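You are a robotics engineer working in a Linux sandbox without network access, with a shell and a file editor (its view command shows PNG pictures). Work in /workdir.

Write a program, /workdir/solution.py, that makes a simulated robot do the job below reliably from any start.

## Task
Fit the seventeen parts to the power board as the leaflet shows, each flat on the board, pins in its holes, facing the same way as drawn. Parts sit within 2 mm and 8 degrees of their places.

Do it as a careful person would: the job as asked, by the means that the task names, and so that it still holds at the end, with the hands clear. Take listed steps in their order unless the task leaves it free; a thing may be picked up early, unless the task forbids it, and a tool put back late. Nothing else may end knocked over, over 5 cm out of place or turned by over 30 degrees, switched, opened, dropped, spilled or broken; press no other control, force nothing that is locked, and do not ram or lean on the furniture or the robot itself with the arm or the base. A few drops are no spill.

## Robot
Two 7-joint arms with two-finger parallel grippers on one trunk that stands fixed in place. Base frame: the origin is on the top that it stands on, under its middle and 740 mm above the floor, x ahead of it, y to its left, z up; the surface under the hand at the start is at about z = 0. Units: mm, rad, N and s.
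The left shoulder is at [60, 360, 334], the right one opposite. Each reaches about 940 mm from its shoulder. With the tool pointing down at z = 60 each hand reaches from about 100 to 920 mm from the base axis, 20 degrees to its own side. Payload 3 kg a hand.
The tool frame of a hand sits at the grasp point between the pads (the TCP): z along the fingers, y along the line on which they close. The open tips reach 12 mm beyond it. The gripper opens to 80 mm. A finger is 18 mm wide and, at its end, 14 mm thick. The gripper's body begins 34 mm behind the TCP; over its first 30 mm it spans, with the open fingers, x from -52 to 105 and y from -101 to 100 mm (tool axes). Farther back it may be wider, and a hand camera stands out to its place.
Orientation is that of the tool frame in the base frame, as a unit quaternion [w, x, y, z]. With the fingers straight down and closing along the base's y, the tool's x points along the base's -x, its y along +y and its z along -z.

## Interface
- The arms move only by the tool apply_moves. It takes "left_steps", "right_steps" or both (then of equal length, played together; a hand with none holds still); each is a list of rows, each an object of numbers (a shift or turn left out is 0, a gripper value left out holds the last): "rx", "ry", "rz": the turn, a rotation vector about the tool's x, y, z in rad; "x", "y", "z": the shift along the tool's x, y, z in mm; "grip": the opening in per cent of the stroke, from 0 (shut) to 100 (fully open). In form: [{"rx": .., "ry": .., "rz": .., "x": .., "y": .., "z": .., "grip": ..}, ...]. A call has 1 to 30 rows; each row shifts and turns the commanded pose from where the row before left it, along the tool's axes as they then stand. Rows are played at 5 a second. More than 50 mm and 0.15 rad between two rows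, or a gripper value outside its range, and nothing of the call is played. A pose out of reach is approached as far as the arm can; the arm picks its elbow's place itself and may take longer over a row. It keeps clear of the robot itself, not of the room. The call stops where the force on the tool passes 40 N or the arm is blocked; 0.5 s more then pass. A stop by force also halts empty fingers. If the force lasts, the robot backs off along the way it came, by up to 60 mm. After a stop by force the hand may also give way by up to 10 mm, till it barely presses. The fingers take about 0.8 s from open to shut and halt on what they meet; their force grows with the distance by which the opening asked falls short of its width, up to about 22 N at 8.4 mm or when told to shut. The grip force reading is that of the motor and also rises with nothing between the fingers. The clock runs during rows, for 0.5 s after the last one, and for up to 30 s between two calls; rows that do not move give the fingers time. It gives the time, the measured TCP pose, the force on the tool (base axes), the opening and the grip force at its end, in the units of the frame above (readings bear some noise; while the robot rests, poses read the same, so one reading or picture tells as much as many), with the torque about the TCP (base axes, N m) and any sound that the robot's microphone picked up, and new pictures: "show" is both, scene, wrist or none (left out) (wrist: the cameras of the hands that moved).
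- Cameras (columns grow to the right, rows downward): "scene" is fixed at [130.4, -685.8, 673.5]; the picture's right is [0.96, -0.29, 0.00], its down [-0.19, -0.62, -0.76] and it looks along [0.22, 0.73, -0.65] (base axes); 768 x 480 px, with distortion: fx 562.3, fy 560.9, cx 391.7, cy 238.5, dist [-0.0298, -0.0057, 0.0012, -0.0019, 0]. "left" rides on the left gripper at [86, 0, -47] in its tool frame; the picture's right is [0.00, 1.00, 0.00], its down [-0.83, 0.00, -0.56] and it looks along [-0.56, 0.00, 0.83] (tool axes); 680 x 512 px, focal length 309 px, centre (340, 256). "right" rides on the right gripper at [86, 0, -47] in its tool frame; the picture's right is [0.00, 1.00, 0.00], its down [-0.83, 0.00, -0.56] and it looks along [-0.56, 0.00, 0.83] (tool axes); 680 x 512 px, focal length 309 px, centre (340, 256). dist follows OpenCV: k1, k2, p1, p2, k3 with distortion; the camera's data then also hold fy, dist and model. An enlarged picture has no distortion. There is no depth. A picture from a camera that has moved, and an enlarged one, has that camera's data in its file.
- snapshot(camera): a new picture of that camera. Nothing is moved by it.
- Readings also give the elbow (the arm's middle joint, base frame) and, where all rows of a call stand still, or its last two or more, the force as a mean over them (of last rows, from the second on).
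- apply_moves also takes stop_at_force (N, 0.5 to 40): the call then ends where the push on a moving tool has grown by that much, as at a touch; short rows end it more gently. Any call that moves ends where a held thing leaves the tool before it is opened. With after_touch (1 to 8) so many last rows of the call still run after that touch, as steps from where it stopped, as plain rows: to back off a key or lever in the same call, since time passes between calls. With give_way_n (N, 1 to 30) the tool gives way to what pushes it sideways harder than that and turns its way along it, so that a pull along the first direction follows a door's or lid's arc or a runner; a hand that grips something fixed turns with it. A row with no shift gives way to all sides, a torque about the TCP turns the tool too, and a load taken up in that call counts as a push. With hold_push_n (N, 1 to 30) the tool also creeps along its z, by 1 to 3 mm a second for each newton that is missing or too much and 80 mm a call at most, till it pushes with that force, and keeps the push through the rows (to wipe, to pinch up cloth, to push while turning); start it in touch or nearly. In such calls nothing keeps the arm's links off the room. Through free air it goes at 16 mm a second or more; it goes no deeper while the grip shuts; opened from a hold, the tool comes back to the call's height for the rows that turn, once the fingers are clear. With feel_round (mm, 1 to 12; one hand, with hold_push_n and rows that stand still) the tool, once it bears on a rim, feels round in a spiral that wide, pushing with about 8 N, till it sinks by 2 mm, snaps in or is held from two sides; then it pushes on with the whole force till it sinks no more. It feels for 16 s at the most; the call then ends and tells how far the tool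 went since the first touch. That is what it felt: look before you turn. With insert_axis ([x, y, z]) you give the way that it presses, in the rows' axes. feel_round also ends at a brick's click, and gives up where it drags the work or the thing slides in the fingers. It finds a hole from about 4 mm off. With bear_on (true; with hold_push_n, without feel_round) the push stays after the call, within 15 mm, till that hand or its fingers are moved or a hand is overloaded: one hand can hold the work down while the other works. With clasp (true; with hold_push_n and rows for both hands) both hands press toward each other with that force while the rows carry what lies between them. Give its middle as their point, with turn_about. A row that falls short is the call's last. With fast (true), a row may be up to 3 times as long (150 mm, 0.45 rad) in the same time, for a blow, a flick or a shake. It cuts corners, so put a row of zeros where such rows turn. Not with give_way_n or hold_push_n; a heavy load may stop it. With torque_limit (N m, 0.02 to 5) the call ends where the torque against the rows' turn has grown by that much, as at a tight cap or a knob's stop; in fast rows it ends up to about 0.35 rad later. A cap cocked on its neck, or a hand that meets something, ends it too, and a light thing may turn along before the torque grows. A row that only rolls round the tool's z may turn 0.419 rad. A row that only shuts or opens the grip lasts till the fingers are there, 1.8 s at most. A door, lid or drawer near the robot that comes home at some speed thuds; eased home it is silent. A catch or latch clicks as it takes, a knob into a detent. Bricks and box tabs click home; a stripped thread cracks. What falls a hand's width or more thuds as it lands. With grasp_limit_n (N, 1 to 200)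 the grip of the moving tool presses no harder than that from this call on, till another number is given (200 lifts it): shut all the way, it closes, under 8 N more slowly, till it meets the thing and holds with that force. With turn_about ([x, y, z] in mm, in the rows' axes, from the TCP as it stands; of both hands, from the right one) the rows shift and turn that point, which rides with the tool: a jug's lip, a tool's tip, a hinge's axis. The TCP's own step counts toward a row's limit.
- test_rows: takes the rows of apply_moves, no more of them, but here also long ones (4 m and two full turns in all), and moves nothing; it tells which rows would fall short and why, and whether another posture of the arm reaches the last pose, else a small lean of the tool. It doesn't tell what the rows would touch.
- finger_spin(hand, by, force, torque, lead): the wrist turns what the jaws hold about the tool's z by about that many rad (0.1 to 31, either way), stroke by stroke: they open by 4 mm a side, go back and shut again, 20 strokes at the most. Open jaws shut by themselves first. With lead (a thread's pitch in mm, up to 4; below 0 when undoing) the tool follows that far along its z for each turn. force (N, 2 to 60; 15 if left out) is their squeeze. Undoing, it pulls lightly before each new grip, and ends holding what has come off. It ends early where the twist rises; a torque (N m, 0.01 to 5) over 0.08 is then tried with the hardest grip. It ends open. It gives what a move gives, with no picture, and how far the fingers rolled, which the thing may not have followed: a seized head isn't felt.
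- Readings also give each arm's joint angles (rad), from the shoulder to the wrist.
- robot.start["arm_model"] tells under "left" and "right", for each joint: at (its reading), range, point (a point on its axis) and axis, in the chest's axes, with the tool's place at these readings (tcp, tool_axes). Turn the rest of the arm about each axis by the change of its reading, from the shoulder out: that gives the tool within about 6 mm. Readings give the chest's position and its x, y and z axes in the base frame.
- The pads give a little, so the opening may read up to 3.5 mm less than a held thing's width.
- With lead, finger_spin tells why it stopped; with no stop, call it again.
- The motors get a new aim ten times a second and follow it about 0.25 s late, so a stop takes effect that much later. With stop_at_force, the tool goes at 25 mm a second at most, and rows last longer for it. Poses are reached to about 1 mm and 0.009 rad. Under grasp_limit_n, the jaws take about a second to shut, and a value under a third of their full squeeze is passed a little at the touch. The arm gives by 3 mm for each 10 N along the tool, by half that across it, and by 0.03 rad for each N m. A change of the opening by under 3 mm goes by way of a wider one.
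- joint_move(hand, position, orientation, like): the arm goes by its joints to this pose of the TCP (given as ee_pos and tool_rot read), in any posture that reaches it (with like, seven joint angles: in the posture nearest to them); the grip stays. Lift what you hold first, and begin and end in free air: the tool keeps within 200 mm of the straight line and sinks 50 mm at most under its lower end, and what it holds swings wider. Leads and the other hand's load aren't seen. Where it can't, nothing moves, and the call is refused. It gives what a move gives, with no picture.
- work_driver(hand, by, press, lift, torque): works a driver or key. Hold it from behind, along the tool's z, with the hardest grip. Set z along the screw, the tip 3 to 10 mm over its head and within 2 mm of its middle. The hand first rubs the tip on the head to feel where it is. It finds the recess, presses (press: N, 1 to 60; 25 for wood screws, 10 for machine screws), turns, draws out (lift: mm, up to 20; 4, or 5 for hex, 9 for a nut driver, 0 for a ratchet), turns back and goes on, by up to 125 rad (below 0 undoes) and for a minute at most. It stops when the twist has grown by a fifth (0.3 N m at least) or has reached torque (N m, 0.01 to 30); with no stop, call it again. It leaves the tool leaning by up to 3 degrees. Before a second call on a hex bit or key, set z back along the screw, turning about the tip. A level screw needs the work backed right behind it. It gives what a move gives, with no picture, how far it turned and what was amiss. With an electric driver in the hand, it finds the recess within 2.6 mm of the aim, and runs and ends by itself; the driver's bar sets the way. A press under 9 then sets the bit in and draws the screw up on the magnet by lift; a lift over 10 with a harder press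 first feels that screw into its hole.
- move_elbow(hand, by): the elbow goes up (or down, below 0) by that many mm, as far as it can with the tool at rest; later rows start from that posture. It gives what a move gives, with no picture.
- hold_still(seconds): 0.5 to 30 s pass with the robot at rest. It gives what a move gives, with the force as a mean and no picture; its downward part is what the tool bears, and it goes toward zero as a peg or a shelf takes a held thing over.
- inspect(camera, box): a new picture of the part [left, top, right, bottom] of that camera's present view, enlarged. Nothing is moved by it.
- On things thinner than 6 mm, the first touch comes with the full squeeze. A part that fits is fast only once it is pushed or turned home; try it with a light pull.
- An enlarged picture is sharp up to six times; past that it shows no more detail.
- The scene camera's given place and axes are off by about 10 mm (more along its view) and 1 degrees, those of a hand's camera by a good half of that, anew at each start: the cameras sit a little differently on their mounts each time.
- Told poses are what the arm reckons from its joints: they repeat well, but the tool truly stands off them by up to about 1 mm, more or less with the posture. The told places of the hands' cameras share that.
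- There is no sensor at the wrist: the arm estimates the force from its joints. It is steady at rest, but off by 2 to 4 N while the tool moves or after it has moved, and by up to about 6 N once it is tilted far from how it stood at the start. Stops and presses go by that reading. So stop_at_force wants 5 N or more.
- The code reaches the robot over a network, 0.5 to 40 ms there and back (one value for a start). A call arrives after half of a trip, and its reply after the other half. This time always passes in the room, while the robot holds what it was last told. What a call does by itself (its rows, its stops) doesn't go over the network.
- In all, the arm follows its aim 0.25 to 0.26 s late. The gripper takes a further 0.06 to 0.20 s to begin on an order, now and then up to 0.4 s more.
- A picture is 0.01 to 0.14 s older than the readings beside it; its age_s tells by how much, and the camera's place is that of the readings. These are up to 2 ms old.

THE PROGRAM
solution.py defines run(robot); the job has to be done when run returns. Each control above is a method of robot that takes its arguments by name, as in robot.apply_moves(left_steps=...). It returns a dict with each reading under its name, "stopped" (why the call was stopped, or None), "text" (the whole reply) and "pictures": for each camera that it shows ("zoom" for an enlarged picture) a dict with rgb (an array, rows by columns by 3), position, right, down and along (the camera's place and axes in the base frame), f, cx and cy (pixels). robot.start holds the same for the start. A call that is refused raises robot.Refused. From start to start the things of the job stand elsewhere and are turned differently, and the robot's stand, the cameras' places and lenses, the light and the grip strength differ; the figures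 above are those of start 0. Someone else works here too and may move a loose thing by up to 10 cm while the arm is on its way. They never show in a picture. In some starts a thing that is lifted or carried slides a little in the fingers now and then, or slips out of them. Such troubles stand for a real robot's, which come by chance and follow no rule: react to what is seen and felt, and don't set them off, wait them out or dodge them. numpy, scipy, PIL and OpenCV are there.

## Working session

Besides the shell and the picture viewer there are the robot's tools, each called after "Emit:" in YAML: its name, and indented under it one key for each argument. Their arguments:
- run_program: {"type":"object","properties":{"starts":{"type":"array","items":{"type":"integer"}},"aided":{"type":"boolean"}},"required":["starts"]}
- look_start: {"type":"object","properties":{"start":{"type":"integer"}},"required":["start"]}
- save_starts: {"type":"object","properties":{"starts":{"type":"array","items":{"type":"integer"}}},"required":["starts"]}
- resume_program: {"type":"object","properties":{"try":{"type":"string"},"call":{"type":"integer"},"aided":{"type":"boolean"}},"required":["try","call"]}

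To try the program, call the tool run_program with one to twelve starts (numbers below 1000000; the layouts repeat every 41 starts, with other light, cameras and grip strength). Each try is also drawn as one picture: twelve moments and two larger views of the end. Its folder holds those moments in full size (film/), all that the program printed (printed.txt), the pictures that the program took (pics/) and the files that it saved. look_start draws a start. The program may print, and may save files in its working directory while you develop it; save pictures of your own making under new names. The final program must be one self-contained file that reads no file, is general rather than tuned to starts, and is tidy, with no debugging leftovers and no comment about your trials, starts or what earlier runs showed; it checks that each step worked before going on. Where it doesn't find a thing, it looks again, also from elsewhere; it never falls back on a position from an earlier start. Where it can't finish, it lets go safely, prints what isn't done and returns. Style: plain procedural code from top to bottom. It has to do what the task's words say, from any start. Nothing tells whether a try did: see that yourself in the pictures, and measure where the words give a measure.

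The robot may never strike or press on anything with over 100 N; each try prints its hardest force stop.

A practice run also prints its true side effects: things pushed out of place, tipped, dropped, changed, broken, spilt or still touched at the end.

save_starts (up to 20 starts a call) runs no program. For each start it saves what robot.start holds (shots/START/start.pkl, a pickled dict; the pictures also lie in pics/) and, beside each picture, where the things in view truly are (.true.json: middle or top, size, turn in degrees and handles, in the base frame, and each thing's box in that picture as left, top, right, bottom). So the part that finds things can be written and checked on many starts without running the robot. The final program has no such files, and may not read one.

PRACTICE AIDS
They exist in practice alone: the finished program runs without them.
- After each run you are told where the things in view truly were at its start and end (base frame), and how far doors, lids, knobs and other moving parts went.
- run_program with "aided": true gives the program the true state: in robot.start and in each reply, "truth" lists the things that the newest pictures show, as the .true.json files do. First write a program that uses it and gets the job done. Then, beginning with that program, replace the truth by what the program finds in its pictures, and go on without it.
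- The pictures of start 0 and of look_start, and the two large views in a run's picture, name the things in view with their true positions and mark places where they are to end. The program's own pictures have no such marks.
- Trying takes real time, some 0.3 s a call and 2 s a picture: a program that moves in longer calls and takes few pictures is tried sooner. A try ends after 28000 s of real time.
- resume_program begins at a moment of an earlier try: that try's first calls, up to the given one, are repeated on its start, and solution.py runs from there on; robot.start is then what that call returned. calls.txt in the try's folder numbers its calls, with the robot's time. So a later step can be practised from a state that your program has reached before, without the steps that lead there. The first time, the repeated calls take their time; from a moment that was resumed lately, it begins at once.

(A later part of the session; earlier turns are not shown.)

```bash
cd /workdir; cat src/80_run* src/55_find*
```

```text
# ---------------------------------------------------------------- the job

def fill(place):
    """Works on the parts of the place's kind until one of them sits there; tells whether that happened."""
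    surveys, cell.tried = 0, []
    for _ in range(12):
        if place not in open_places():
            break
        loose = [part for part in cell.parts if not part.place]
        own = sorted((part for part in loose if part.kind == place[0]),
                     key=lambda part: moves_left(part.pose[2, 2]) + 0.3 * tries_at(part) - part.pose[2, 3] / 50)
        if not own:
            surveys += 1
            if surveys > 2:
                break
            survey()
        elif not any(move_part(part, place) for part in own):
            near = sorted(loose, key=lambda part: length(middle_of(part) - middle_of(own[0])))[1:4]
            any(move_part(part, None) for part in near if length(middle_of(part) - middle_of(own[0])) < 60)
    return place not in open_places()


def clear_arm_feet():
    """Takes the parts beside the arms' feet to the foam, since a filled board may bar the way to them."""
    for part in list(cell.parts):
        if any(part is known for known in cell.parts) and length(np.abs(middle_of(part)[:2]) - (60, 360)) < 145:
            move_part(part, None)


def check_board():
    """Looks at each half of the board from three sides, and closely at any part that doesn't seem to sit right."""
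    for side in (1, -1):
        point, pictures = apply(cell.fixtures[0].pose, (58 * side, 0, 12)), []
        hand = hands_for(point)[0]
        for _ in range(3):
            picture = look(hand, point, 170, 230, fresh_view(point, pictures, 58 * DEGREE, 45 * DEGREE))
            pictures += [picture] * (picture is not None)
        for part in [part for part in cell.parts if part.place and part.place[1] * side > 0]:
            views = [prepare(picture, all_but(part), middle_of(part), 40, lenient=True) for picture in pictures]
            if not views or not is_seated(part.kind, seat_of(hand, part.place), views):
                part.checked = False
                examine(hand, part)


def run(robot):
    vars(cell).update(robot=robot, reading=robot.start, wall=610, fixtures=[], parts=[], refuted=[], tried=[], tints={}, boards={},
                      barred={hand: [] for hand in HANDS}, load=dict.fromkeys(HANDS), mounts=dict.fromkeys(HANDS, CAMERA_MOUNT),
                      models={kind: build_model(kind) for kind in SOLIDS}, random=np.random.default_rng(0))
    cell.aim = {hand: tool(hand) for hand in HANDS}
    if set_up():
        survey()
        clear_arm_feet()
        for _ in range(3):
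            for place in open_places():
                fill(place)
            check_board()
            if not open_places():
                break
    for hand in HANDS:
        park(hand)
    left = [f"{kind} at ({x}, {y})" for kind, x, y in open_places()]
    print("Not fitted: " + ", ".join(left) if left else "All seventeen parts are fitted.")
# ---------------------------------------------------------------- finding the parts

# The paints that give parts away, the plainest first: how much of it must show, and the kinds that it may mean.
MARKS = {"yellow": (0.3, ["film capacitor", "transformer"]), "blue": (0.25, ["can capacitor"]),
         "copper": (0.2, ["choke"]), "green": (0.3, ["terminal block"]), "red": (0.25, ["red socket"]),
         "ivory": (0.25, ["white socket"]), "metal": (0.17, ["heat sink"]), "black": (0.35, ["relay", "buzzer"])}
WORK_AREA = (290, 535)


def middle_of(part):
    return apply(part.pose, MIDDLES[part.kind])


def in_work_area(point):
    behind, aside, _ = apply(inverse(cell.fixtures[3].pose), point)
    return np.all(np.abs(point - cell.fixtures[0].pose[:3, 3])[:2] < WORK_AREA) and (behind < 2 or abs(aside) > 218)


def hints(picture):
    """The places where the picture shows something that may be a part: its paint, how plainly, and where."""
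    view = prepare(picture, all_but(None), on_level(picture, (340, 256), 0), 1000, 0.7)
    scale = view.focal / np.median(view.distance)
    plain = np.isin(view.paints, [PAINT_NAMES.index(name) for name in ("table", "foam")])
    free = ~np.isin(view.paints, [PAINT_NAMES.index(name) for name in ("any", "paper", "drawing")])
    found = []
    for paint, (least, _) in MARKS.items():
        shown, size = view.evidence[PAINT_NAMES.index(paint)], 5 * scale
        if paint == "metal":
            shown, size = np.where(plain, length(view.fields[2]), 3 * shown), 10 * scale
        heat = cv2.GaussianBlur(np.maximum(shown, 0) * free, (0, 0), size, borderType=cv2.BORDER_CONSTANT)
        heat -= cv2.blur(heat, (int(12 * size),) * 2)
        tops = (heat > 0.6 * least) & (heat == cv2.dilate(heat, np.ones((int(10 * scale) * 2 + 1,) * 2)))
        for row, column in np.argwhere(tops):
            point = camera_of(view)[:3, 3] + unit(rays(view, (column, row))) * (view.distance[row, column] - 12)
            if in_work_area(point):
                found.append((paint, heat[row, column] / least, point))
    return found


def views_of(point, pictures, things, reach=45.0, grain=0.5):
    """Up to three views of the point, all from the hand whose pictures show it best."""
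    def room(picture):
        spot = pixels(picture, point)
        return np.minimum(spot, (680, 512) - spot).min()

    hand = max(HANDS, key=lambda hand: sum(np.clip(room(other), 0, 50) for other in pictures if other.hand == hand))
    ranked = sorted((other for other in pictures if other.hand == hand and room(other) > 10), key=room, reverse=True)
    return [prepare(picture, things, point, reach, grain) for picture in ranked[:3]]


def gap_to(point, things):
    return min((point_gaps(apply(inverse(thing.pose), point), BOUNDS[thing.kind]).min() for thing in things), default=99)


def missing(kind):
    return sum(place[0] == kind for place in PLACES) - sum(part.kind == kind for part in cell.parts)


def times_refuted(part):
    return sum(kind == part.kind and length(point - middle_of(part)) < 12 for kind, point in cell.refuted)


def spot_parts(pictures, least):
    """Adds the missing parts that the pictures show, with at least that quality, to the known ones."""
    def belief(part):
        return part.quality - 0.15 * times_refuted(part)

    found = [hint for picture in pictures for hint in hints(picture)]
    tried, doubtful = [], []
    for paint, plainness, point in sorted(found, key=lambda hint: (hint[1] < 1, list(MARKS).index(hint[0]), -hint[1])):
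        kinds = MARKS[paint][1]
        known = any(paint == other and length(point - place) < 12 for other, place in tried)
        likely = [part.kind for part in doubtful if belief(part) > 0.25 and plainness < 1]
        if known or not any(missing(kind) > likely.count(kind) for kind in kinds) or gap_to(point, cell.parts) < 5:
            continue
        tried.append((paint, point))
        views = views_of(point, pictures, all_but(None))
        if views:
            part = max((fit_part(kind, views, point) for kind in kinds), key=lambda part: part.score)
            if in_work_area(middle_of(part)) and times_refuted(part) < 2 + 2 * (part.quality > 0.4):
                (cell.parts if belief(part) > 0.4 and missing(part.kind) else doubtful).append(part)
    for part in sorted(doubtful, key=belief, reverse=True):
        if part.quality > least and missing(part.kind) and gap_to(middle_of(part), cell.parts) > 4:
            cell.parts.append(part)


def survey():
    """Finds the pads and all the loose parts anew, over the whole work area; each time from other places."""
    centre = np.r_[cell.fixtures[0].pose[:2, 3], 10] + cell.random.uniform(-1, 1, 3) * (35, 60, 0) * bool(cell.parts)
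    pictures = []
    for row, y in enumerate((420, 210, 0, -210, -420)):
        for x in (-95, 95)[::(-1) ** row]:
            pictures += look_over(centre + (x, y, 0))
        if row % 2:
            pad = cell.fixtures[1 + row // 2]
            find_pad(hands_for(pad.pose[:3, 3])[0], pad)
    cell.parts = [part for part in cell.parts if part.place]
    spot_parts(pictures, 0.06)


def look_again(point, sure=True):
    """Finds the loose parts near the point anew, and looks everywhere if one that was surely there is then missing."""
    count = len(cell.parts)
    find_pads_near(hands_for(point)[0], point)
    pictures = look_over(point)
    cell.parts = [part for part in cell.parts if part.place or length(middle_of(part) - point) > 60]
    spot_parts(pictures, 0.22)
    if len(cell.parts) < count - (not sure):
        survey()


def seat_of(hand, place):
    """The pose in which a part sits rightly at its place, as that arm reckons."""
    return cell.boards[hand].pose @ frame((*place[1:], 0))


def open_places():
    return [place for place in PLACES if not any(part.place == place for part in cell.parts)]


def examine(hand, part):
    """Finds a part's pose from close by, and its place if it sits at one; tells whether it is where it was thought."""
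    find_pads_near(hand, middle_of(part))
    point, views, seen, part.place = middle_of(part), [], part, None
    for height in np.radians((58, 52, 42, 42)):
        picture = look(hand, point, 85, 150, fresh_view(point, views, height, 58 * DEGREE), part)
        views += [prepare(picture, all_but(part), point, 42, lenient=ground_at(point)[1] > 20)] if picture else []
        if picture and len(views) > 1:
            seen = fit_part(part.kind, views, point, 8, seen.pose)
            if seen.quality < 0.1 or seen.lead > 13 and seen.quality > 0.3:
                break
    if seen.quality < (0.15 if times_refuted(part) or part.laid else 0.3):
        cell.refuted += [(part.kind, point)] * (1 + (seen.quality < 0.1))
        look_again(point, part.quality > 0.3)
        return False
    part.pose, part.quality = seen.pose, seen.quality
    for place in open_places():
        distance, angle = mismatch(part.kind, part.pose, seat_of(hand, place))
        if place[0] == part.kind and distance < 2.4 and angle < 7 * DEGREE:
            part.place = place
    return True
```

```bash
cd /workdir; cat src/60_plan*
```

```text
# ---------------------------------------------------------------- planning a move of a part

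def faces(axis, xs, ys, zs):
    """A pair of faces for the fingers, across that axis of a box: their pose (y closes) and their half sizes."""
    pose, half, _ = box(xs, ys, zs)
    turn = [spin(2, np.pi / 2), np.eye(4), spin(0, np.pi / 2)][axis]
    return pose @ turn, np.abs(half @ turn[:3, :3])


def outer_faces(kind, axis):
    width, depth, height = SIZES[kind]
    depth = 5 if kind in ROUND_KINDS and axis == 0 else depth
    return faces(axis, (-width / 2, width / 2), (-depth / 2, depth / 2), (-PIN_LENGTH * (axis == 2), height))


GRIPS = {kind: [outer_faces(kind, axis) for axis in ((0,) if kind in ROUND_KINDS else (0, 1))] for kind in PINS}
GRIPS["choke"] = [faces(0, (-11.5, 11.5), (-6, 6), (10, 19)), faces(1, (-9, 9), (-6.5, 6.5), (8, 24))]
GRIPS["transformer"] = [faces(0, (-17.3, 17.3), (-6, 6), (7, 31)), faces(1, (-10, 10), (-12.7, 12.7), (10, 27))]
GRIPS["heat sink"][1:] = [faces(1, (8 * side, 17.5 * side), (-6.9, 6.9), (0, 37.8)) for side in (1, -1)]
FACE_POINTS = grid(np.linspace(-0.85, 0.85, 7), [0], np.linspace(-0.85, 0.85, 7))
PAD_CORNERS = grid((-PAD_HALF_WIDTH, PAD_HALF_WIDTH), [0], [PAD_TIP])
STEADY_KINDS = ("buzzer", "choke", "transformer")
MOVE_COST = 7.0
HOVER = 36.0
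SET_DOWN_TILTS = (-34 * DEGREE, 48 * DEGREE)


def moves_left(up):
    """How many moves a part may still need if its own z axis points up by that much: standing, lying or on its head."""
    return 1 if up > 0.75 else 2 if up > -0.75 else 3


def board_targets(hand, place):
    """The seats at a place on the board: two for a part that looks the same after a half turn."""
    board = SimpleNamespace(kind="board", pose=cell.boards[hand].pose, holes=holes_for(open_places()))
    return [SimpleNamespace(plate=board, seat=seat_of(hand, place) @ turn, cost=0.0)
            for turn in spin(2, [0.0] if place[0] in POLAR_KINDS else [0, np.pi])]


def way_out(pose):
    """The most upward direction in which the fingers slide off what is between them."""
    return unit(np.eye(3)[2] - pose[2, 1] * pose[:3, 1])


def raised(pose, height):
    return frame(way_out(pose) * height) @ pose


def crowding(poses, opening, width, boxes):
    """A cost for how near the hand comes to the boxes in each pose; infinite where it would touch."""
    riders = hand_boxes(opening, width)
    fingers, body = box_gaps(poses, riders[:6], boxes, 4.0), box_gaps(poses, riders[6:], boxes, 9.0)
    costs = 0.06 * ((4 - fingers) ** 2).sum(1) + 0.025 * ((9 - body) ** 2).sum(1)
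    return np.where((fingers.min(1) > 0.3) & (body.min(1) > 1.5), costs, np.inf)


def tries_at(part):
    return sum(length(pose[:3, 3] - middle_of(part)) < 30 for pose in cell.tried)


def setback_costs(poses):
    """A cost for tool poses like those that have already been tried for the present place."""
    costs = np.zeros(len(poses))
    for distance, angle in (apart(poses, tried) for tried in cell.tried):
        costs += 3 * np.exp(-(angle / 0.4) ** 2 - (distance / 30) ** 2)
    return costs


def onward_costs(kind, stands, place, boxes):
    """What it costs to take a part that stands in each of these poses from above, and on to its place."""
    costs = []
    for turn, hand in itertools.product(range(4), HANDS):
        grasp = frame((0, 0, SIZES[kind][2] + 3), (0, 0, turn * np.pi / 2)) @ FINGERS_DOWN
        width = SIZES[kind][1 - turn % 2]
        goals = np.array([*stands, *([target.seat for target in board_targets(hand, place)] if place else [])]) @ grasp
        own = crowding(goals, width + 5, width, boxes) + 0.5 * postures(hand, goals, boxes, PARKED)[1]
        costs.append(own[:len(stands)] + (min(own[len(stands):].min(), 10) if place else 0))
    return np.min(costs, 0)


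def foam_targets(part, place, boxes):
    """The free seats in which the part's pins fit holes of the foam, each with the cost of going on from there."""
    pins, targets = cell.models[part.kind].tips * (1, 1, 0), []
    for pad in cell.fixtures[1:3]:
        for one, two in itertools.permutations(pad.holes, 2):
            if abs(length(two - one) - length(pins[1] - pins[0])) < 1.1:
                yaw = np.arctan2(*(two - one)[1::-1]) - np.arctan2(*(pins[1] - pins[0])[1::-1])
                pose = frame((one + two) / 2, (0, 0, yaw)) @ frame(-(pins[0] + pins[1]) / 2)
                misfit = length(apply(pose, pins)[:, None] - pad.holes).min(1).max()
                free = box_gaps((pad.pose @ pose @ frame((0, 0, 6)))[None], BOUNDS[part.kind], boxes).min() > 4
                if misfit < 0.55 and free:
                    targets.append(SimpleNamespace(plate=pad, seat=pad.pose @ pose, cost=MOVE_COST + 10 * misfit ** 2))
    onward = onward_costs(part.kind, [target.seat for target in targets], place, boxes) if targets else []
    for target, cost in zip(targets, onward):
        target.cost += max(cost - 1.5, 0)
    return [target for target in targets if target.cost < np.inf]


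def pad_under(part):
    """The pad on which a part was found and has not been moved since."""
    tips = apply(part.pose, cell.models[part.kind].tips)
    return next((pad for pad in cell.fixtures[1:3] if not part.laid and is_over(pad, tips, 2).any()), None)


def is_stuck(part):
    """Whether the part was found with its pins sunk in the foam, which may hold them fast."""
    tips, pad = apply(part.pose, cell.models[part.kind].tips), pad_under(part)
    return pad and part.pose[2, 2] > 0.75 and np.any((tips[:, 2] < FOAM_TOP - 1.5) & (tips[:, 2] > 6) & is_over(pad, tips, 2))


def pried(part, pose, width):
    """The tool canted over the tip of a finger that holds the pad down, as far as there is room, and the lift that gives."""
    pad, best = pad_under(part), (pose, 0.0)
    lever, boxes = width / 2 + 14, obstacles(part, pad)
    angles = np.linspace(0.1, min(np.arcsin(12.5 / lever), 31 * DEGREE), 10)
    for side in (1, -1):
        edge = pose @ frame((0, side * lever, PAD_TIP))
        pressed = frame((0, 0, np.clip(FOAM_TOP - 1.5 - edge[2, 3], -6, 0))) @ edge
        goals = pressed @ spin(0, side * angles) @ inverse(edge) @ pose
        count = (box_gaps(goals, hand_boxes(width)[6:], boxes).min(1) > 0).sum()
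        if count and is_over(pad, edge[:3, 3], -2):
            lift = lever * np.sin(angles[count - 1]) - 3 * (not is_over(pad, edge[:3, 3], -14))
            best = max(best, (goals[count - 1], lift), key=lambda choice: choice[1])
    return best


def ways_to_hold(part, cants):
    """The ways to turn the tool to a pair of the part's faces; in some, the closing fingers turn the part a little."""
    kind, level = part.kind, levelled(part.kind, part.pose)
    grips = [(*grip, 0.0) for grip in GRIPS[kind]] + [(*outer_faces(kind, 2), 3.0)]
    squared = [part.pose] + [level] * bool(apart(level, part.pose)[1] > 0.1)
    if kind in ROUND_KINDS:
        rolls = spin(2, np.arctan2(-part.pose[2, 0], part.pose[2, 1]) + np.radians(np.arange(0, 180, 20)))
        grips[:1] = [(roll @ grips[0][0], *grips[0][1:]) for roll in rolls]
    if kind not in ROUND_KINDS or abs(level[2, 2]) < 0.5:
        # In a gap beside the board or a pad, the fingers only have room along its edge.
        edge = level[:2, np.abs(level[2, :3]).argmin()]
        skews = [(np.arctan2(*plate.pose[1::-1, 0]) - np.arctan2(*edge[::-1]) + np.pi / 4) % (np.pi / 2) - np.pi / 4
                 for plate in cell.fixtures[:3] if gap_to(middle_of(part), [plate]) < 25]
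        skews += [-0.5, -0.25, 0.25, 0.5] + [np.mean(skews or 0)] * (len(skews) > 1)
        squared += list(nudged(kind, level, np.outer(skews, np.eye(6)[5])))
    turns = (spin(2, [0, np.pi])[:, None] @ spin(1, np.radians(np.arange(0, 360, 3.75)))).reshape(-1, 4, 4)
    body = apply(part.pose, np.vstack([cell.models[kind].body, cell.models[kind].tips]))
    ways = []
    for (face, half, cost), held, cant in itertools.product(grips, squared, cants):
        held = nudged(kind, held, np.r_[0, 0, 0, cant * unit(np.cross((held @ face)[:3, 1], (0, 0, 1)))])
        skew, picks = apart(held, part.pose)[1], held @ face @ turns
        across = (body - picks[0, :3, 3]) @ picks[0, :3, 1]
        slope = abs(picks[0, 2, 1])
        fine = skew < 0.01 and slope < 0.3 and abs(level[2, 2]) < 0.5
        usable = (picks[:, 2, 2] < -0.42) & (slope < 0.6) & (np.arange(len(turns)) % (1 if fine else 3) == 0)
        ways += [SimpleNamespace(held=held, grasp=face @ turn, width=2 * half[1], span=2 * np.abs(across).max(),
                                 patch=(FACE_POINTS * half) @ turn[:3, :3], area=4 * half[0] * half[2], holds=None,
                                 cost=cost + 5 * skew + 2 * slope + 1.5 * (1 + pick[2, 2]))
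                 for turn, pick in zip(turns[usable], picks[usable])]
    return ways


def holds_of(part, way, boxes):
    """The grasps, slid over the faces, that hold well and stay clear: their poses, costs and offsets from the middle."""
    if way.holds is None:
        pick = way.held @ way.grasp
        shifts, out = grid(np.arange(-12, 12.1, 2), [0], np.arange(-28, 7, 2)), way_out(pick)
        tips = apply(pick, PAD_CORNERS)[:, 2].min() - abs(pick[2, 1]) * (way.span / 2 + 17) + shifts @ pick[2, :3]
        rises = np.maximum(ground_at(middle_of(part))[0] + 1.5 - tips, 0) / out[2]
        shifts = (shifts + np.outer(rises, out @ pick[:3, :3]))[rises < 2]
        patch, grasps = way.patch - shifts[:, None], way.grasp @ frame(shifts)
        along = np.minimum(PAD_TIP - patch[..., 2], patch[..., 2] - PAD_BACK)
        touch = np.clip(np.minimum(PAD_HALF_WIDTH - np.abs(patch[..., 0]), along) / 2.5, 0, 1) + 1e-6
        area = touch.mean(1) * way.area
        levers = apply(way.grasp, touch @ way.patch / touch.sum(1)[:, None]) - MIDDLES[part.kind]
        costs = np.where(area > min(14, 0.2 * way.area), 30 / area + 0.03 * length(levers), np.inf)
        if is_stuck(part):
            low = frame((0, 0, FOAM_TOP + PAD_TIP + 2 - pick[2, 3])) @ pick
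            costs += 0.7 * np.abs(tips[rises < 2] - FOAM_TOP) + 1.2 * max(11 - pried(part, low, way.width)[1], 0)
            costs += 0.4 * min(np.ptp(cell.models[part.kind].tips @ way.grasp[:3, 1]), 8)
        for height in (40, 0, 18):
            usable = np.isfinite(costs)
            own = crowding(frame(out * height) @ way.held @ grasps[usable], way.span + 4.5, way.width, boxes)
            costs[usable] += np.where(np.isfinite(own) & (height > 0), 0, own)
        way.holds = [values[np.isfinite(costs)] for values in (grasps, costs, levers)]
    return way.holds


def leaned(kind, grasps, leans):
    """The tool poses, in a seat's axes, that put the pins in while the part still leans about the closing line."""
    tips = frame((0, 0, -PIN_LENGTH))
    turns = tips @ frame(turn=grasps[..., :3, 1] * np.asarray(leans)[..., None]) @ inverse(tips)
    turns[..., 2, 3] -= apply(turns, cell.models[kind].body)[..., 2].min(-1)
    return turns @ grasps


def leans_for(kind, grasp):
    """The leans with which a part that is held so may go into holes, so that the tool tilts less, and their costs."""
    tilt = np.arctan2(grasp[2, 0], -grasp[2, 2])
    leans = -np.sign(tilt) * np.radians(np.arange(0, 16, 3) if abs(tilt) > 24 * DEGREE else [0])
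    gapes = np.abs(np.sin(leans)) * (grasp[1::-1, 1] ** 2 @ SIZES[kind][:2]) / 2
    costs = 2.5 * np.abs(tilt + leans) + 3 * abs(grasp[2, 1]) + 0.8 * gapes + 0.6 * gapes ** 2
    usable = (gapes < 1.55) & (np.abs(tilt + leans - 8 * DEGREE) < 55 * DEGREE) & (abs(grasp[2, 1]) < 0.3)
    return leans[usable], costs[usable]


def end_in_holes(hand, part, way, boxes, targets):
    """The best plan that ends with the part's pins in the holes of one of the targets."""
    (grasps, costs, levers), (leans, lean_costs) = holds_of(part, way, boxes), leans_for(part.kind, way.grasp)
    if not len(grasps) or not targets:
        return None
    local = leaned(part.kind, way.grasp, leans) @ inverse(way.grasp) @ grasps[:, None]
    goals = np.array([target.seat for target in targets])[:, None, None] @ local
    joints, efforts = postures(hand, goals[:, costs.argmin(), len(leans) // 2], boxes, way.joints)
    efforts = 0.5 * efforts + setback_costs(goals[:, costs.argmin(), 0]) + [target.cost for target in targets]
    efforts += apart(goals[:, 0, 0], way.held)[0] / 400
    costs = (2 * costs + 0.12 * length(levers[:, :2]))[:, None] + lean_costs
    costs = efforts[:, None, None] + costs + 0.2 * np.maximum(4 - apply(local, PAD_CORNERS)[..., 2].min(-1), 0)
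    best = SimpleNamespace(way=way, cost=np.inf)
    for batch in np.split(np.argsort(costs, None)[:np.isfinite(costs).sum()], [20, 100, 300, 700, 1500])[:-1]:
        at = np.unravel_index(batch, costs.shape)
        if len(batch) and costs[at][0] + 0.8 < best.cost:
            totals = costs[at] + crowding(goals[at], way.width + 4, way.width, boxes)
            target, grasp, lean = np.array(at)[:, totals.argmin()]
            if totals.min() < best.cost:
                best = SimpleNamespace(way=way, cost=totals.min(), grasp=grasps[grasp], target=targets[target],
                                       lean=leans[lean], release=goals[target, grasp, lean], joints=joints[target])
    return best if best.cost < np.inf else None


def rests_for(part, grasp):
    """The ways to lay a part that is held so on the foam: which side is up, how the tool tilts, and the cost."""
    kind, rests = part.kind, []
    tilt = np.arctan2(*-grasp[np.abs(grasp[:3, 1]).argmin() if abs(grasp[2, 1]) > 0.5 else 2, [0, 2]])
    for tilt in (np.arange(4) * np.pi / 2 - tilt + np.pi) % (2 * np.pi) - np.pi:
        ahead, across, down = (grasp @ spin(1, -tilt))[:3, :3].T
        base, breadth, height = np.abs([ahead, across, down]) ** 2 @ SIZES[kind]
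        standing = down[2] < -0.5
        lean = abs(tilt - np.clip(tilt, *SET_DOWN_TILTS)) / (0.25 if standing else np.arctan2(base, height))
        cost = MOVE_COST * moves_left(-down[2]) + 6 * lean ** 2 + (3 if standing else 0.3 * height / min(base, breadth))
        cost += MOVE_COST * (part.laid and moves_left(-down[2]) >= moves_left(part.pose[2, 2]))
        if lean < 0.7 and (kind in STEADY_KINDS or not standing):
            rests.append(SimpleNamespace(up=-down, tilt=np.clip(tilt, *SET_DOWN_TILTS), cost=cost))
    return rests


def release_poses(kind, grasps, tilt):
    """The tool poses that lay a part down at the origin, and how far it then still has to sink."""
    poses = np.tile(FINGERS_DOWN @ spin(1, tilt), (len(grasps), 1, 1))
    parts = poses @ inverse(grasps)
    bottoms = apply(parts, np.vstack([cell.models[kind].body, cell.models[kind].tips]))[..., 2].min(1)
    lowest = np.minimum(bottoms, apply(poses[0], PAD_CORNERS)[:, 2].min() - 1.0)
    poses[:, :3, 3] = -np.c_[apply(parts, MIDDLES[kind])[:, :2], lowest]
    return poses, bottoms - lowest


def end_on_foam(hand, part, way, boxes, rest):
    """The best plan that ends with the part resting so on the foam; its spot is chosen later."""
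    grasps, costs, _ = holds_of(part, way, boxes)
    if not len(grasps):
        return None
    releases, sinks = release_poses(part.kind, grasps, rest.tilt)
    costs = costs + np.where(sinks < (15 if cell.load[hand] else 4), 0.25 * sinks + 0.08 * sinks ** 2, np.inf)
    plan = SimpleNamespace(way=way, cost=rest.cost + costs.min(), grasp=grasps[costs.argmin()], target=None, rest=rest,
                           release=releases[costs.argmin()])
    return plan if plan.cost < np.inf else None


def find_spot(hand, part, plan, boxes):
    """Puts the plan's release on the foam where the part can well be picked up again; tells whether there is room."""
    lying, width = plan.release @ inverse(plan.grasp), plan.way.width
    onward = lying[:3, 2 if abs(lying[2, 2]) < 0.5 else 1]
    again = frame((0, 0, 17), (0, 0, np.arctan2(onward[1], onward[0]))) @ FINGERS_DOWN
    again, flatter = again @ spin(1, np.radians((45, 57)) * (lying[2, 2] < 0.5))
    choices = grid(range(-60, 61, 20), range(-60, 61, 20), [0], [0], [0], np.radians(range(0, 360, 30)))
    spots = np.concatenate([pad.pose @ frame(choices[:, :3], choices[:, 3:]) for pad in cell.fixtures[1:3]])
    room = point_gaps(spots[:, :3, 3] + (0, 0, 8), [own for own in boxes if own[0][2, 3] > 15]).min(1)
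    room -= length(SIZES[part.kind]) / 2
    shift, turn = apart(spots @ plan.release, plan.way.held @ plan.grasp)
    costs = shift / 300 + 0.3 * turn + np.maximum(45 - room, 0) / 12 + setback_costs(spots @ plan.release)
    costs += np.maximum(400 - length(spots[:, :2, 3] - (60, 360 * SIDE[hand])), 0) / 100
    for batch in np.split(np.argsort(costs + 100 * (room < 12))[:(room >= 12).sum()], [150, 400]):
        totals = costs[batch] + sum(crowding(spots[batch] @ pose, plan.way.span + 12, width, boxes)
                                    for pose in (plan.release, again))
        totals += 0.5 * np.minimum(crowding(spots[batch] @ flatter, width + 6, width, boxes), 4)
        chosen = np.argsort(totals)[:min(np.isfinite(totals).sum(), 40)]
        if len(chosen):
            joints, efforts = postures(hand, spots[batch[chosen]] @ plan.release, boxes, plan.way.joints)
            efforts += np.min([postures(taker, spots[batch[chosen]] @ again, boxes, PARKED)[1] for taker in HANDS], 0)
            best = np.argmin(totals[chosen] + efforts)
            if np.isfinite(efforts[best]):
                plan.release, plan.joints = spots[batch[chosen[best]]] @ plan.release, joints[best]
                return True
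    return False


def in_reach(hand, plan, boxes):
    """Whether the arm can come down from above to the plan's end, and to its grasp if that is still to be taken."""
    stops = [(plan.release, plan.joints)] + [(plan.way.held @ plan.grasp, plan.way.joints)] * (not cell.load[hand])
    return all(postures(hand, np.array([pose, raised(pose, HOVER)]), boxes, joints)[1].max() < 32 for pose, joints in stops)


def best_plan(hand, part, place, ways, boxes):
    """The best of the ways with its end: at the place if there is one and that works, else on the foam."""
    ends, plans = [], []
    on_foam = functools.cache(lambda: foam_targets(part, place, boxes))
    for way in ways:
        least = way.cost + leans_for(part.kind, way.grasp)[1].min(initial=np.inf)
        # A standing buzzer's turn shows only by its pins, and the camera sees those only from low down.
        if least < np.inf and (part.kind != "buzzer" or way.held[2, 2] < 0.75 or way.grasp[2, 0] < -0.33):
            ends += [(least, way, "board")] * bool(place) + [(least + MOVE_COST, way, "holes")]
        ends += [(way.cost + rest.cost, way, rest) for rest in rests_for(part, way.grasp)]
    for least, way, end in sorted(ends, key=lambda end: end[0]) + [(np.inf, None, None)]:
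        while plans and plans[0].cost < least + 2.0:
            best = plans.pop(0)
            if (best.target or find_spot(hand, part, best, boxes)) and in_reach(hand, best, boxes):
                return best
        if end in ("board", "holes"):
            plan = end_in_holes(hand, part, way, boxes, board_targets(hand, place) if end == "board" else on_foam())
        else:
            plan = end and end_on_foam(hand, part, way, boxes, end)
        if plan:
            plan.cost += way.cost
            plans = sorted(plans + [plan], key=lambda plan: plan.cost)
    return None


def plan_move(hand, part, place):
    """The best next move of a loose part with that hand; the hand is canted sideways only if nothing else works."""
    boxes = obstacles(part)
    for cants in ([0.0], [-0.14, 0.14], [-0.28, 0.28]):
        ways = ways_to_hold(part, cants)
        picks = np.array([frame((0, 0, 8)) @ way.held @ way.grasp for way in ways])
        joints, efforts = postures(hand, picks, boxes)
        for way, own, cost in zip(ways, joints, 0.5 * efforts + setback_costs(picks)):
            way.joints, way.cost = own, way.cost + cost
        plan = best_plan(hand, part, place, [way for way in ways if way.cost < np.inf], boxes)
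        if plan:
            return plan
    return None


def plan_end(hand, place):
    """The best end for the move of the part that the hand holds, as it really sits in the fingers."""
    part = cell.load[hand]
    grasp, width = inverse(part.in_hand), width_of(hand) + 0.5
    way = SimpleNamespace(held=part.pose, grasp=grasp, width=width, span=width, cost=0.0, joints=joints_of(hand),
                          holds=(grasp[None], np.zeros(1), np.zeros((1, 3))))
    return best_plan(hand, part, place, [way], [(pose, half, margin - 0.6) for pose, half, margin in obstacles(part)])
```

```bash
cd /workdir; cat src/50_look* src/30_models*
```

```text
# ---------------------------------------------------------------- looking

def hands_for(point):
    """The hands in the order in which they suit a place; the one at work is favoured."""
    def unease(hand):
        working = apart(tool(hand), links(hand, PARKED)[6])[0] > 10
        return abs(length(point[:2] - (60, 360 * SIDE[hand])) - 500) - 150 * working
    return sorted(HANDS, key=unease)


def look(hand, point, span, distance, judge, target=None):
    """Takes the camera to the reachable view of the point that the judge likes best, and takes a picture."""
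    heading = np.arctan2(-tool(hand)[0, 1], tool(hand)[1, 1])
    yaw, tilt, right, down, stretch = grid(np.radians(np.arange(0, 360, 30)), np.radians((0, 17, 34)), (-0.45, 0, 0.45),
                                           (-0.35, -0.05), (1.0, 1.5)).T
    goals = spin(2, heading + yaw) @ FINGERS_DOWN @ spin(1, tilt)
    cameras = goals @ cell.mounts[hand]
    toward = -(cameras[:, :3, :3] @ unit(np.c_[right, down, np.ones_like(right)])[..., None])[..., 0]
    goals[:, :3, 3] = point + toward * distance * stretch[:, None] - cameras[:, :3, 3]
    shift, turn = apart(goals, tool(hand))
    boxes, sight = obstacles(), point + toward[:, None] * np.geomspace(14, distance, 14)[:, None]
    hidden = np.clip(8 - point_gaps(sight, obstacles(target)).min((1, 2)), 0, 8) / 8
    fingered = np.maximum(down + span / 2 / (distance * stretch) - 0.3, 0)
    costs = judge(goals, toward) + 0.5 * turn + shift / 500 + 3 * hidden + 8 * fingered + 2 * (stretch - 1)
    for batch in np.array_split(np.argsort(costs), 12):
        batch = batch[box_gaps(goals[batch], hand_boxes(width_of(hand)), boxes).min(1) > 18]
        if len(batch):
            joints, effort = postures(hand, goals[batch], boxes)
            for index in np.argsort(effort + costs[batch])[:2]:
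                if np.isfinite(effort[index]) and go(hand, joints[index]):
                    return take_picture(hand, point, span)
    return None


def fresh_view(point, pictures, height, gap):
    """A judge that likes views from that high an angle which lie the gap away from those of the pictures."""
    def judge(goals, toward):
        costs = 3 * np.abs(np.arcsin(np.clip(toward[:, 2], -1, 1)) - height)
        for picture in pictures:
            between = np.arccos(np.clip(toward @ unit(camera_of(picture)[:3, 3] - point), -1, 1))
            costs += 6 * np.maximum(gap - between, 0)
        return costs
    return judge


def hole_matches(picture, plate, shift, reach):
    """For each hole in the picture, how much the board or pad round its expected place looks like one, every 0.25 mm."""
    half = int((reach + 3) * 4)
    offsets = np.dstack([*np.meshgrid(*[np.arange(-half, half + 1) / 4] * 2), np.zeros((2 * half + 1,) * 2)]) + shift
    radius = np.hypot(*np.mgrid[-12:13, -12:13]) / 4
    pattern = np.select([radius < 1.1, radius < 2.3], [0, 1], 0.25 if plate.kind == "board" else 1)
    pattern, red, matches = cv2.GaussianBlur(np.float32(pattern), (0, 0), 1.2), np.float32(picture.rgb[..., 0]), {}
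    for index, hole in enumerate(plate.holes):
        if np.all(np.abs(pixels(picture, apply(plate.pose, hole + shift)) - (340, 256)) < (328, 244)):
            flat = cv2.remap(red, np.float32(pixels(picture, apply(plate.pose, offsets + hole))), None, cv2.INTER_CUBIC)
            matches[index] = cv2.matchTemplate(flat, pattern, cv2.TM_CCOEFF_NORMED)
    return matches


def peak(match):
    """The offset in mm of a match's best place from its middle, and its height."""
    row, column = np.add(np.unravel_index(match[1:-1, 1:-1].argmax(), match[1:-1, 1:-1].shape), 1)
    fine = [(after - before) / 2 / max(2 * here - before - after, abs(after - before), 1e-6)
            for before, here, after in (match[row, column - 1:column + 2], match[row - 1:row + 2, column])]
    return np.r_[(np.add((column, row), fine) - len(match) // 2) / 4, 0], match[row, column]


def find_holes(picture, plate, reach):
    """The holes that show in the picture: their places on the board or pad, and in the picture."""
    matches = hole_matches(picture, plate, np.zeros(3), reach)
    if len(matches) < 2:
        return np.zeros((0, 3)), np.zeros((0, 2))
    votes = sum(cv2.dilate(np.maximum(match, 0) ** 4, np.ones((5, 5))) for match in matches.values())
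    shift = peak(cv2.GaussianBlur(votes, (0, 0), 2))[0]
    peaks = {index: peak(match) for index, match in hole_matches(picture, plate, shift, 2.5).items()}
    good = [index for index in peaks if peaks[index][1] > 0.65]
    seen = plate.holes[good] + shift + np.reshape([peaks[index][0] for index in good], (-1, 3))
    return plate.holes[good], pixels(picture, apply(plate.pose, seen))


def calibrate(hand, guess):
    """Finds how the hand's camera sits, and the board's pose as this arm reckons it, from views of the holes."""
    def errors(values):
        cell.mounts[hand] = CAMERA_MOUNT @ frame(values[:3], values[3:6])
        board.pose = guess @ frame(values[6:9], values[9:])
        misses = [(pixels(picture, apply(board.pose, holes)) - spots).ravel() for picture, holes, spots in found]
        return np.concatenate(misses + [values / [4, 4, 4, 0.01, 0.01, 0.01, 30, 30, 0.5, 0.002, 0.002, 0.1]])

    def judge(goals, toward):
        costs = 3 * np.abs(toward[:, 2] - 0.93)
        for picture, _, _ in found:
            costs += 4 * np.maximum(1.1 - apart(goals, picture.tool)[1], 0)
            costs += np.abs(goals[:, 2, 2] - picture.tool[2, 2]) < 0.08
        return costs

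    found, values = [], np.zeros(12)
    board = cell.boards[hand] = SimpleNamespace(kind="board", pose=guess, holes=holes_for(PLACES))
    for _ in range(7):
        picture = look(hand, guess[:3, 3], 190, 240, judge) if len(found) < 4 else None
        if picture is None:
            break
        holes, spots = find_holes(picture, board, 18)
        if len(holes) >= 14:
            found.append((picture, holes, spots))
            values = least_squares(errors, values, loss="soft_l1", f_scale=0.7, x_scale="jac").x
            errors(values)
    return len(found) >= 3


def fit_holes(picture, plate, slack):
    """The pose of the board or pad as its holes in the picture give it, and how many of them bear that out."""
    def errors(change):
        misses = pixels(picture, apply(nudged(plate.kind, plate.pose, change), holes)) - spots
        return np.r_[misses.ravel(), change / slack]

    holes, spots = find_holes(picture, plate, 3 * slack[0])
    fit = least_squares(errors, np.zeros(6), loss="soft_l1", f_scale=0.7, x_scale=slack)
    count = (length(fit.fun[:-6].reshape(-1, 2)) < 1.5).sum()
    return nudged(plate.kind, plate.pose, fit.x * (count > 1)), count


def fit_fixture(kind, views, about, xs, ys, yaws):
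    """The best fit of a fixture among level poses about the given one."""
    choices = grid(xs, ys, [0], [0], [0], np.radians(yaws))
    poses = search(kind, about @ frame(choices[:, :3], choices[:, 3:]), views, np.array([10, 10, 0, 0, 0, 0.08]))
    pose = polish(kind, poses[0], views, (9, 9, 0.01, 1e-5, 1e-5, 0.1))
    return SimpleNamespace(kind=kind, pose=pose, holes=holes_for(PLACES if kind == "board" else []),
                           doubt=3.0 if kind == "leaflet" else 0.5)


def is_over(pad, points, margin=0.0):
    return np.all(np.abs(apply(inverse(pad.pose), points))[..., :2] < np.add((80, 76.5), margin), -1)


def find_pad(hand, pad):
    """Finds just where a foam pad lies now, since it slides easily, and which kit's holes it has."""
    centre, steps = np.r_[pad.pose[:2, 3], FOAM_TOP], range(-100, 101, 20)
    picture = look(hand, centre, 250, 250, fresh_view(centre, [], 70 * DEGREE, 0))
    if picture is None:
        return
    view = prepare(picture, [thing for thing in cell.fixtures if thing is not pad], centre, 1000, 1.2)
    rough = fit_fixture("pad", [view], frame(centre, turn_of(pad.pose) * (0, 0, 1)), steps, steps, range(-36, 37, 12))
    kits = [SimpleNamespace(kind="pad", pose=rough.pose, holes=holes_for(kit)) for kit in KITS]
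    poses, counts = zip(*[fit_holes(picture, kit, (3, 3, 0.1, 1e-4, 1e-4, 0.03)) for kit in kits])
    if max(counts) > 5:
        shift = poses[np.argmax(counts)] @ inverse(pad.pose)
        for thing in [part for part in cell.parts if is_over(pad, middle_of(part))] + [pad]:
            thing.pose = shift @ thing.pose
        pad.holes = kits[np.argmax(counts)].holes
        map_ground()


def find_pads_near(hand, point):
    for pad in cell.fixtures[1:3]:
        if is_over(pad, point, 45):
            find_pad(hand, pad)


def wide_picture(hand, y):
    """A picture of the whole table from high up; it also gives the colour cast of the hand's camera."""
    joints, effort = postures(hand, (frame((330, y, 400)) @ FINGERS_DOWN @ spin(1, 14 * DEGREE))[None], obstacles())
    if np.isfinite(effort[0]):
        go(hand, joints[0])
    picture = take_picture(hand)
    colours = cv2.blur(picture.rgb[:330, 120:560].astype(np.float32), (5, 5))[::3, ::3].reshape(-1, 3) + 1
    usual = np.median(colours, 0)
    for _ in range(4):
        usual = np.median(colours[np.argsort(length(np.log(colours / usual)))[:len(colours) // 3]], 0)
    cell.tints[hand] = usual
    return picture


def fit_board(pictures):
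    views = [prepare(picture, []) for picture in pictures]
    return fit_fixture("board", views, frame((0, 0, BOARD_TOP)), range(140, 520, 20), range(-660, 661, 20),
                       range(-120, -59, 12))


def fit_surroundings(pictures, board):
    """Finds the foam pad on each side of the board and the leaflet behind it."""
    views = [prepare(picture, [board]) for picture in pictures]
    under, level = frame([(*board.pose[:2, 3], height) for height in (0, FOAM_TOP)])
    things = [fit_fixture("pad", views, level, range(-120, 121, 20), side * np.arange(200, 381, 20), range(-126, -53, 12))
              for side in (1, -1)]
    things.append(fit_fixture("leaflet", views, under, range(90, 260, 15), range(-160, 161, 20), range(-24, 25, 6)))
    cell.fixtures = [board] + things
    map_ground()


def set_up():
    """Finds the board, the pads and the leaflet and calibrates both cameras; tells whether that worked."""
    cell.unknown = [box((150, 700), (-1200, 1200), (0, 290))]
    for hand in HANDS:
        draw_back(hand)
    pictures = [wide_picture("right", -150)]
    board = fit_board(pictures)
    pictures.append(wide_picture("right", np.clip(board.pose[1, 3] - 130, -630, 0)))
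    fit_surroundings(pictures, fit_board(pictures))
    board = cell.fixtures[0]
    cell.wall = board.pose[0, 3] + 395
    cell.unknown = [box((150, 900), (board.pose[1, 3] + 610, 1500), (0, 200))]
    if not calibrate("right", board.pose) or not calibrate("left", cell.boards["right"].pose):
        return False
    pictures.append(wide_picture("left", np.clip(board.pose[1, 3] + 130, -120, 60)))
    board.pose = frame((cell.boards["left"].pose - cell.boards["right"].pose)[:3, 3] / 2) @ cell.boards["right"].pose
    fit_surroundings(pictures, board)
    return True


def look_over(point, span=250, height=75 * DEGREE):
    """Two steep pictures of the table round a point, from one hand."""
    for hand in hands_for(point):
        pictures = []
        for _ in range(2):
            fresh = fresh_view(point, pictures, height, 32 * DEGREE)
            picture = look(hand, point, span, 300, lambda goals, toward: fresh(goals, toward) + 2 * goals[:, 0, 1] ** 2)
            pictures += [picture] * (picture is not None)
        if pictures:
            return pictures
    return []


# ---------------------------------------------------------------- what the things look like

def holes_for(places):
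    return np.array([(x + dx, y + dy, 0.0) for kind, x, y in places for dx, dy in PINS[kind]]).reshape(-1, 3)


def block(paint, xs, ys, zs):
    """A box-shaped solid; a single number stands for a width about the middle."""
    return paint, grid(*[(-span / 2, span / 2) if np.isscalar(span) else span for span in (xs, ys, zs)])


def drum(paint, rings, centre=(0, 0), angles=np.arange(0, 360, 15)):
    """An upright round solid through rings given as radius and height."""
    return paint, np.array([(centre[0] + radius * np.cos(angle), centre[1] + radius * np.sin(angle), height)
                            for radius, height in rings for angle in np.radians(angles)])


def ring_piece(paint, first, last, half_depth, half_width):
    """The piece of the choke's upright ring between two angles from its top."""
    section = drum(paint, [(1, 0)], angles=np.arange(0, 360, 30))[1] * (half_depth, half_width, 0) + (7.6, 0, 0)
    ends = frame((0, 0, 14.25)) @ spin(1, np.radians([first - 90, last - 90]))
    return paint, apply(ends, section).reshape(-1, 3)


def cushion(paint, width, depth, zs, rim):
    """A box-shaped solid with its edges taken off."""
    inner = (width - 2 * rim, depth - 2 * rim, (zs[0] + rim, zs[1] - rim))
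    spans = [(width, *inner[1:]), (inner[0], depth, inner[2]), (*inner[:2], zs)]
    return paint, np.vstack([block(paint, *span)[1] for span in spans])


LEAFLET_LEAN = spin(1, 31 * DEGREE)
LEAFLET_DRAWINGS = [(90, 190, 202, 247), (-22, 67, 197, 250), (-202, -122, 205, 242), (70, 157, 97, 137),
                    (-42, 67, 105, 157), (-155, -75, 100, 137), (70, 157, 8, 32), (-45, 45, 32, 70), (-186, -85, 18, 79)]
SOLIDS = {
    "buzzer": [drum("black", [(8.5, 0), (8.5, 11.9)]), drum("any", [(1.6, 10), (1.6, 11.95)])],
    "white socket": [block("ivory", 22, 9.8, (0, 12.8)), block("dim ivory", 20.2, 8, (11, 12.85))],
    "red socket": [block("red", 14, 9.8, (0, 12.8)), block("dim red", 12.2, 8, (11, 12.85))],
    "terminal block": [block("green", 22.8, 12.9, (0, 17))]
    + [block("black", (x - 2.3, x + 2.3), (-6.5, -4), (2.9, 9.4)) for x in (-7.5, 0, 7.5)]
    + [drum("metal", [(2.7, 15), (2.7, 17.05)], (x, 0), np.arange(0, 360, 30)) for x in (-7.5, 0, 7.5)],
    "relay": [block("black", 15.5, 28.7, (0, 16.8)), block("white", 15.2, (9.6, 14.1), (15, 16.85)),
              block("print", 13, (-11, 7), (15, 16.85))],
    "choke": [block("cream", 22, 15.8, (0, 2.7))]
    + [ring_piece("enamel", first, first + 32, 2.8, 2.8) for first in (-32, 0, 148, 180)]
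    + [ring_piece("copper", side + first, side + first + 31, 4.0, 6.5)
       for side in (0, 180) for first in (31, 60, 89, 118)],
    "film capacitor": [block("yellow", 11.3, 25.8, (0, 20.9))],
    "transformer": [block("black", 30.9, 23.7, (0, 6.6)), block("black", 34.7, 11.9, (6.6, 31.4)),
                    cushion("yellow", 22.3, 25.4, (9, 28.3), 1.2), drum("dot", [(2.3, 25), (2.3, 28.4)], (-6, 10.2))],
    "can capacitor": [drum("blue", [(10.2, 0), (11, 1.1), (11, 30.6), (10, 32)]),
                      drum("metal", [(8.7, 30), (8.7, 32.05)]),
                      drum("stripe", [(11.08, 4.9), (11.08, 30.7), (10.1, 32.1), (6.4, 4.9), (6.4, 32.1)],
                           angles=np.linspace(-119, -61, 5))],
    "heat sink": [block("metal", 34, 2.8, (0, 37.8)), block("black", 10, (-5.5, 0), (6, 15))]
    + [block("metal", (x - 0.65, x + 0.65), 13.7, (0, 37.8)) for x in (-16.9, -12.75, -8.6, 8.6, 12.75, 16.9)],
    "board": [block("black", 284, 160, (-24, -12)), block("board", 236, 144, (-12, 0))],
    "pad": [block("metal", 166, 159, (-18, -8)), block("foam", 160, 153, (-13, 0))],
    "leaflet": [(paint, apply(LEAFLET_LEAN, corners)) for paint, corners in [block("paper", (0, 1), 424, (3, 305))]
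                + [block("drawing", (-0.2, 0.5), span[:2], span[2:]) for span in LEAFLET_DRAWINGS]],
}
TELLING_PAINTS = {"pin": 2.5, "dot": 3.0, "white": 2.0, "stripe": 2.0}
ROUND_KINDS = ("buzzer", "can capacitor")
POLAR_KINDS = ("terminal block", "relay", "transformer", "can capacitor", "heat sink")
SIZES = {kind: np.ptp(np.vstack([corners for _, corners in SOLIDS[kind]]), axis=0) for kind in SOLIDS}
MIDDLES = {kind: np.array([0, 0, SIZES[kind][2] / 2 * (kind in PINS)]) for kind in SOLIDS}

# Boxes that the hands keep out of, in each thing's own axes.
BOUNDS = {kind: [(frame(MIDDLES[kind]), SIZES[kind] / 2, 0.0)] for kind in PINS}
BOUNDS["board"] = [box((-142, 142), (-80, 80), (-24, -12)), box((-126, 126), (-72, 72), (-12, 0))] + [
    box((x - 3, x + 3), (y - 3, y + 3), (-12, -5), margin=2.5) for x, y in grid((-133, 133), (-66, 66))] + [
    box((side * 108, side * 126), (-72, 72), (0, 2)) for side in (1, -1)]
BOUNDS["pad"] = [box((-83, 83), (-79.5, 79.5), (-18, -8)), box((-80, 80), (-76.5, 76.5), (-18, 0))]
BOUNDS["leaflet"] = [box((0, 3), (-212, 212), (0, 305), LEAFLET_LEAN), box((0, 190), (-212, 212), (0, 2))]

# For each paint: the hue and how far it strays (degrees), then the ranges of saturation and of brightness.
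PAINTS = {
    "any": (0, 180, 0.0, 1.0, 0.0, 99.0), "pin": (0, 180, 0.0, 1.0, 0.0, 99.0),
    "table": (0, 180, 0.0, 0.07, 0.62, 1.2), "foam": (352, 12, 0.2, 0.48, 0.6, 2.5),
    "board": (152, 12, 0.3, 1.0, 0.5, 1.6), "paper": (0, 180, 0.0, 0.25, 0.8, 3.0),
    "drawing": (140, 25, 0.22, 1.0, 0.15, 2.0), "metal": (0, 180, 0.0, 0.25, 0.1, 9.0),
    "black": (0, 180, 0.0, 0.3, 0.0, 0.85), "print": (0, 180, 0.0, 0.25, 0.0, 9.0),
    "white": (0, 180, 0.0, 0.2, 1.15, 9.0), "ivory": (42, 36, 0.11, 0.22, 0.8, 9.0),
    "cream": (35, 22, 0.14, 0.35, 0.45, 9.0), "red": (3, 10, 0.55, 1.0, 0.5, 9.0),
    "dot": (3, 10, 0.55, 1.0, 0.5, 9.0), "green": (116, 20, 0.34, 1.0, 0.4, 9.0),
    "yellow": (44, 8, 0.48, 1.0, 0.5, 9.0), "blue": (224, 14, 0.36, 1.0, 0.3, 9.0),
    "dim ivory": (42, 60, 0.06, 0.35, 0.2, 9.0), "dim red": (3, 12, 0.5, 1.0, 0.05, 1.4),
    "copper": (22, 13, 0.4, 1.0, 0.12, 9.0), "enamel": (132, 25, 0.28, 1.0, 0.12, 9.0),
    "stripe": (0, 180, 0.0, 0.2, 0.8, 9.0),
}
PAINT_NAMES = list(PAINTS)
PAINT_WORTH = np.float32([{"any": 0, "pin": 0, "metal": 0.15, "print": 0.5}.get(name, 1) for name in PAINTS])
GROUND_BRIGHTNESS = {"table": 1.0, "foam": 1.75, "board": 0.95}


def sphere_points(count):
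    """Directions spread evenly over the sphere."""
    height, angle = (np.arange(count) + 0.5) * 2 / count - 1, np.arange(count) * np.pi * (3 - 5 ** 0.5)
    return np.c_[np.sqrt(1 - height ** 2) * np.cos(angle), np.sqrt(1 - height ** 2) * np.sin(angle), height]


DIRECTIONS = sphere_points(400)


def build_model(kind):
    """Points spread over the faces and along the edges of a thing's solids, and the planes that bound them."""
    pins = [drum("pin", [(0.55, 1), (0.55, -3.3), (0.1, -PIN_LENGTH)], pin, np.arange(0, 360, 45))
            for pin in PINS.get(kind, [])]
    spacing = 0.6 if kind in PINS else 4.0
    planes, faces, edges = [], [], []
    for paint, corners in SOLIDS[kind] + pins:
        hull, weight = ConvexHull(corners), TELLING_PAINTS.get(paint, 1)
        planes.append(np.unique(hull.equations.round(5), axis=0))
        triangles, normals = corners[hull.simplices], hull.equations[:, :3]
        sides = triangles[:, 1:] - triangles[:, :1]
        areas = np.cumsum(length(np.cross(sides[:, 0], sides[:, 1])) / 2)
        chosen = np.searchsorted(areas, np.arange(spacing ** 2, areas[-1], 3 * spacing ** 2 / weight))
        shares = np.outer(np.arange(len(chosen)), (0.7548777, 0.5698403)) % 1
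        shares = np.where(shares.sum(1, keepdims=True) > 1, 1 - shares, shares)
        points = triangles[chosen, 0] + np.einsum("ni,nij->nj", shares, sides[chosen])
        faces.append(np.c_[points, normals[chosen], np.full(len(chosen), PAINT_NAMES.index(paint))])
        for (one, corner), two in np.ndenumerate(hull.neighbors):
            bend = normals[one] @ normals[two]
            if one < two and {"drawing": 1, "print": 1, "stripe": 0.5}.get(paint, -1) < bend < 0.9999:
                start, end = np.delete(triangles[one], corner, 0)
                count = round(length(end - start) * weight / spacing)
                edges += [np.r_[start + (end - start) * (index + 0.5) / count, unit(end - start), normals[one],
                                normals[two], bend < 0.6] for index in range(count)]
    body = np.vstack([corners for _, corners in SOLIDS[kind]])
    edges = np.array(edges)
    body = np.vstack([body[ConvexHull(body).vertices], edges[edges[:, 2] >= 0][::len(edges) // 70 + 1, :3]])
    return SimpleNamespace(planes=np.vstack(planes), starts=np.cumsum([0] + [len(own) for own in planes[:-1]]),
                           faces=np.vstack(faces), edges=edges, body=body, spacing=spacing, sketches={},
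                           tips=np.reshape([(*pin, -PIN_LENGTH) for pin in PINS.get(kind, [])], (-1, 3)))


def in_sight(model, points, eye):
    """Which of the points no solid of the model hides from the eye."""
    rates = unit(eye - points) @ model.planes[:, :3].T + 1e-9
    reach = -(points @ model.planes[:, :3].T + model.planes[:, 3] + 0.02) / rates
    enter = np.maximum.reduceat(np.where(rates < 0, reach, 0), model.starts, 1)
    leave = np.minimum.reduceat(np.where(rates > 0, reach, np.inf), model.starts, 1)
    return (np.maximum(enter, 0) >= leave).all(1)


def outline(model, eye):
    """The edge points that show from the eye, each with its direction."""
    toward = eye - model.edges[:, :3]
    one, two = (model.edges[:, 6:9] * toward).sum(1) > 0, (model.edges[:, 9:12] * toward).sum(1) > 0
    edges = model.edges[(one != two) | (one & (model.edges[:, 12] > 0)), :6]
    return edges[in_sight(model, edges[:, :3], eye)]


def sketch(model, eye, count):
    """So many points on the edges and on the faces that show from the eye, with their whole length and area."""
    edges = outline(model, eye)
    faces = model.faces[((eye - model.faces[:, :3]) * model.faces[:, 3:6]).sum(1) > 0]
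    faces = faces[in_sight(model, faces[:, :3], eye)]
    lengths = np.cumsum(length(np.cross(edges[:, 3:6], unit(eye - edges[:, :3])))) * model.spacing
    # A face that is seen at a glancing angle mirrors what is behind it, so its paint counts for little.
    areas = np.cumsum(np.maximum((faces[:, 3:6] * unit(eye - faces[:, :3])).sum(1) - 0.25, 0)) * 4.5 * model.spacing ** 2
    shares = (np.arange(count) + 0.5) / count
    edges, faces = edges[np.searchsorted(lengths, shares * lengths[-1])], faces[np.searchsorted(areas, shares * areas[-1])]
    return np.c_[edges, faces[:, :3], faces[:, 6], np.tile((lengths[-1], areas[-1]), (count, 1))].astype(np.float32).T
```

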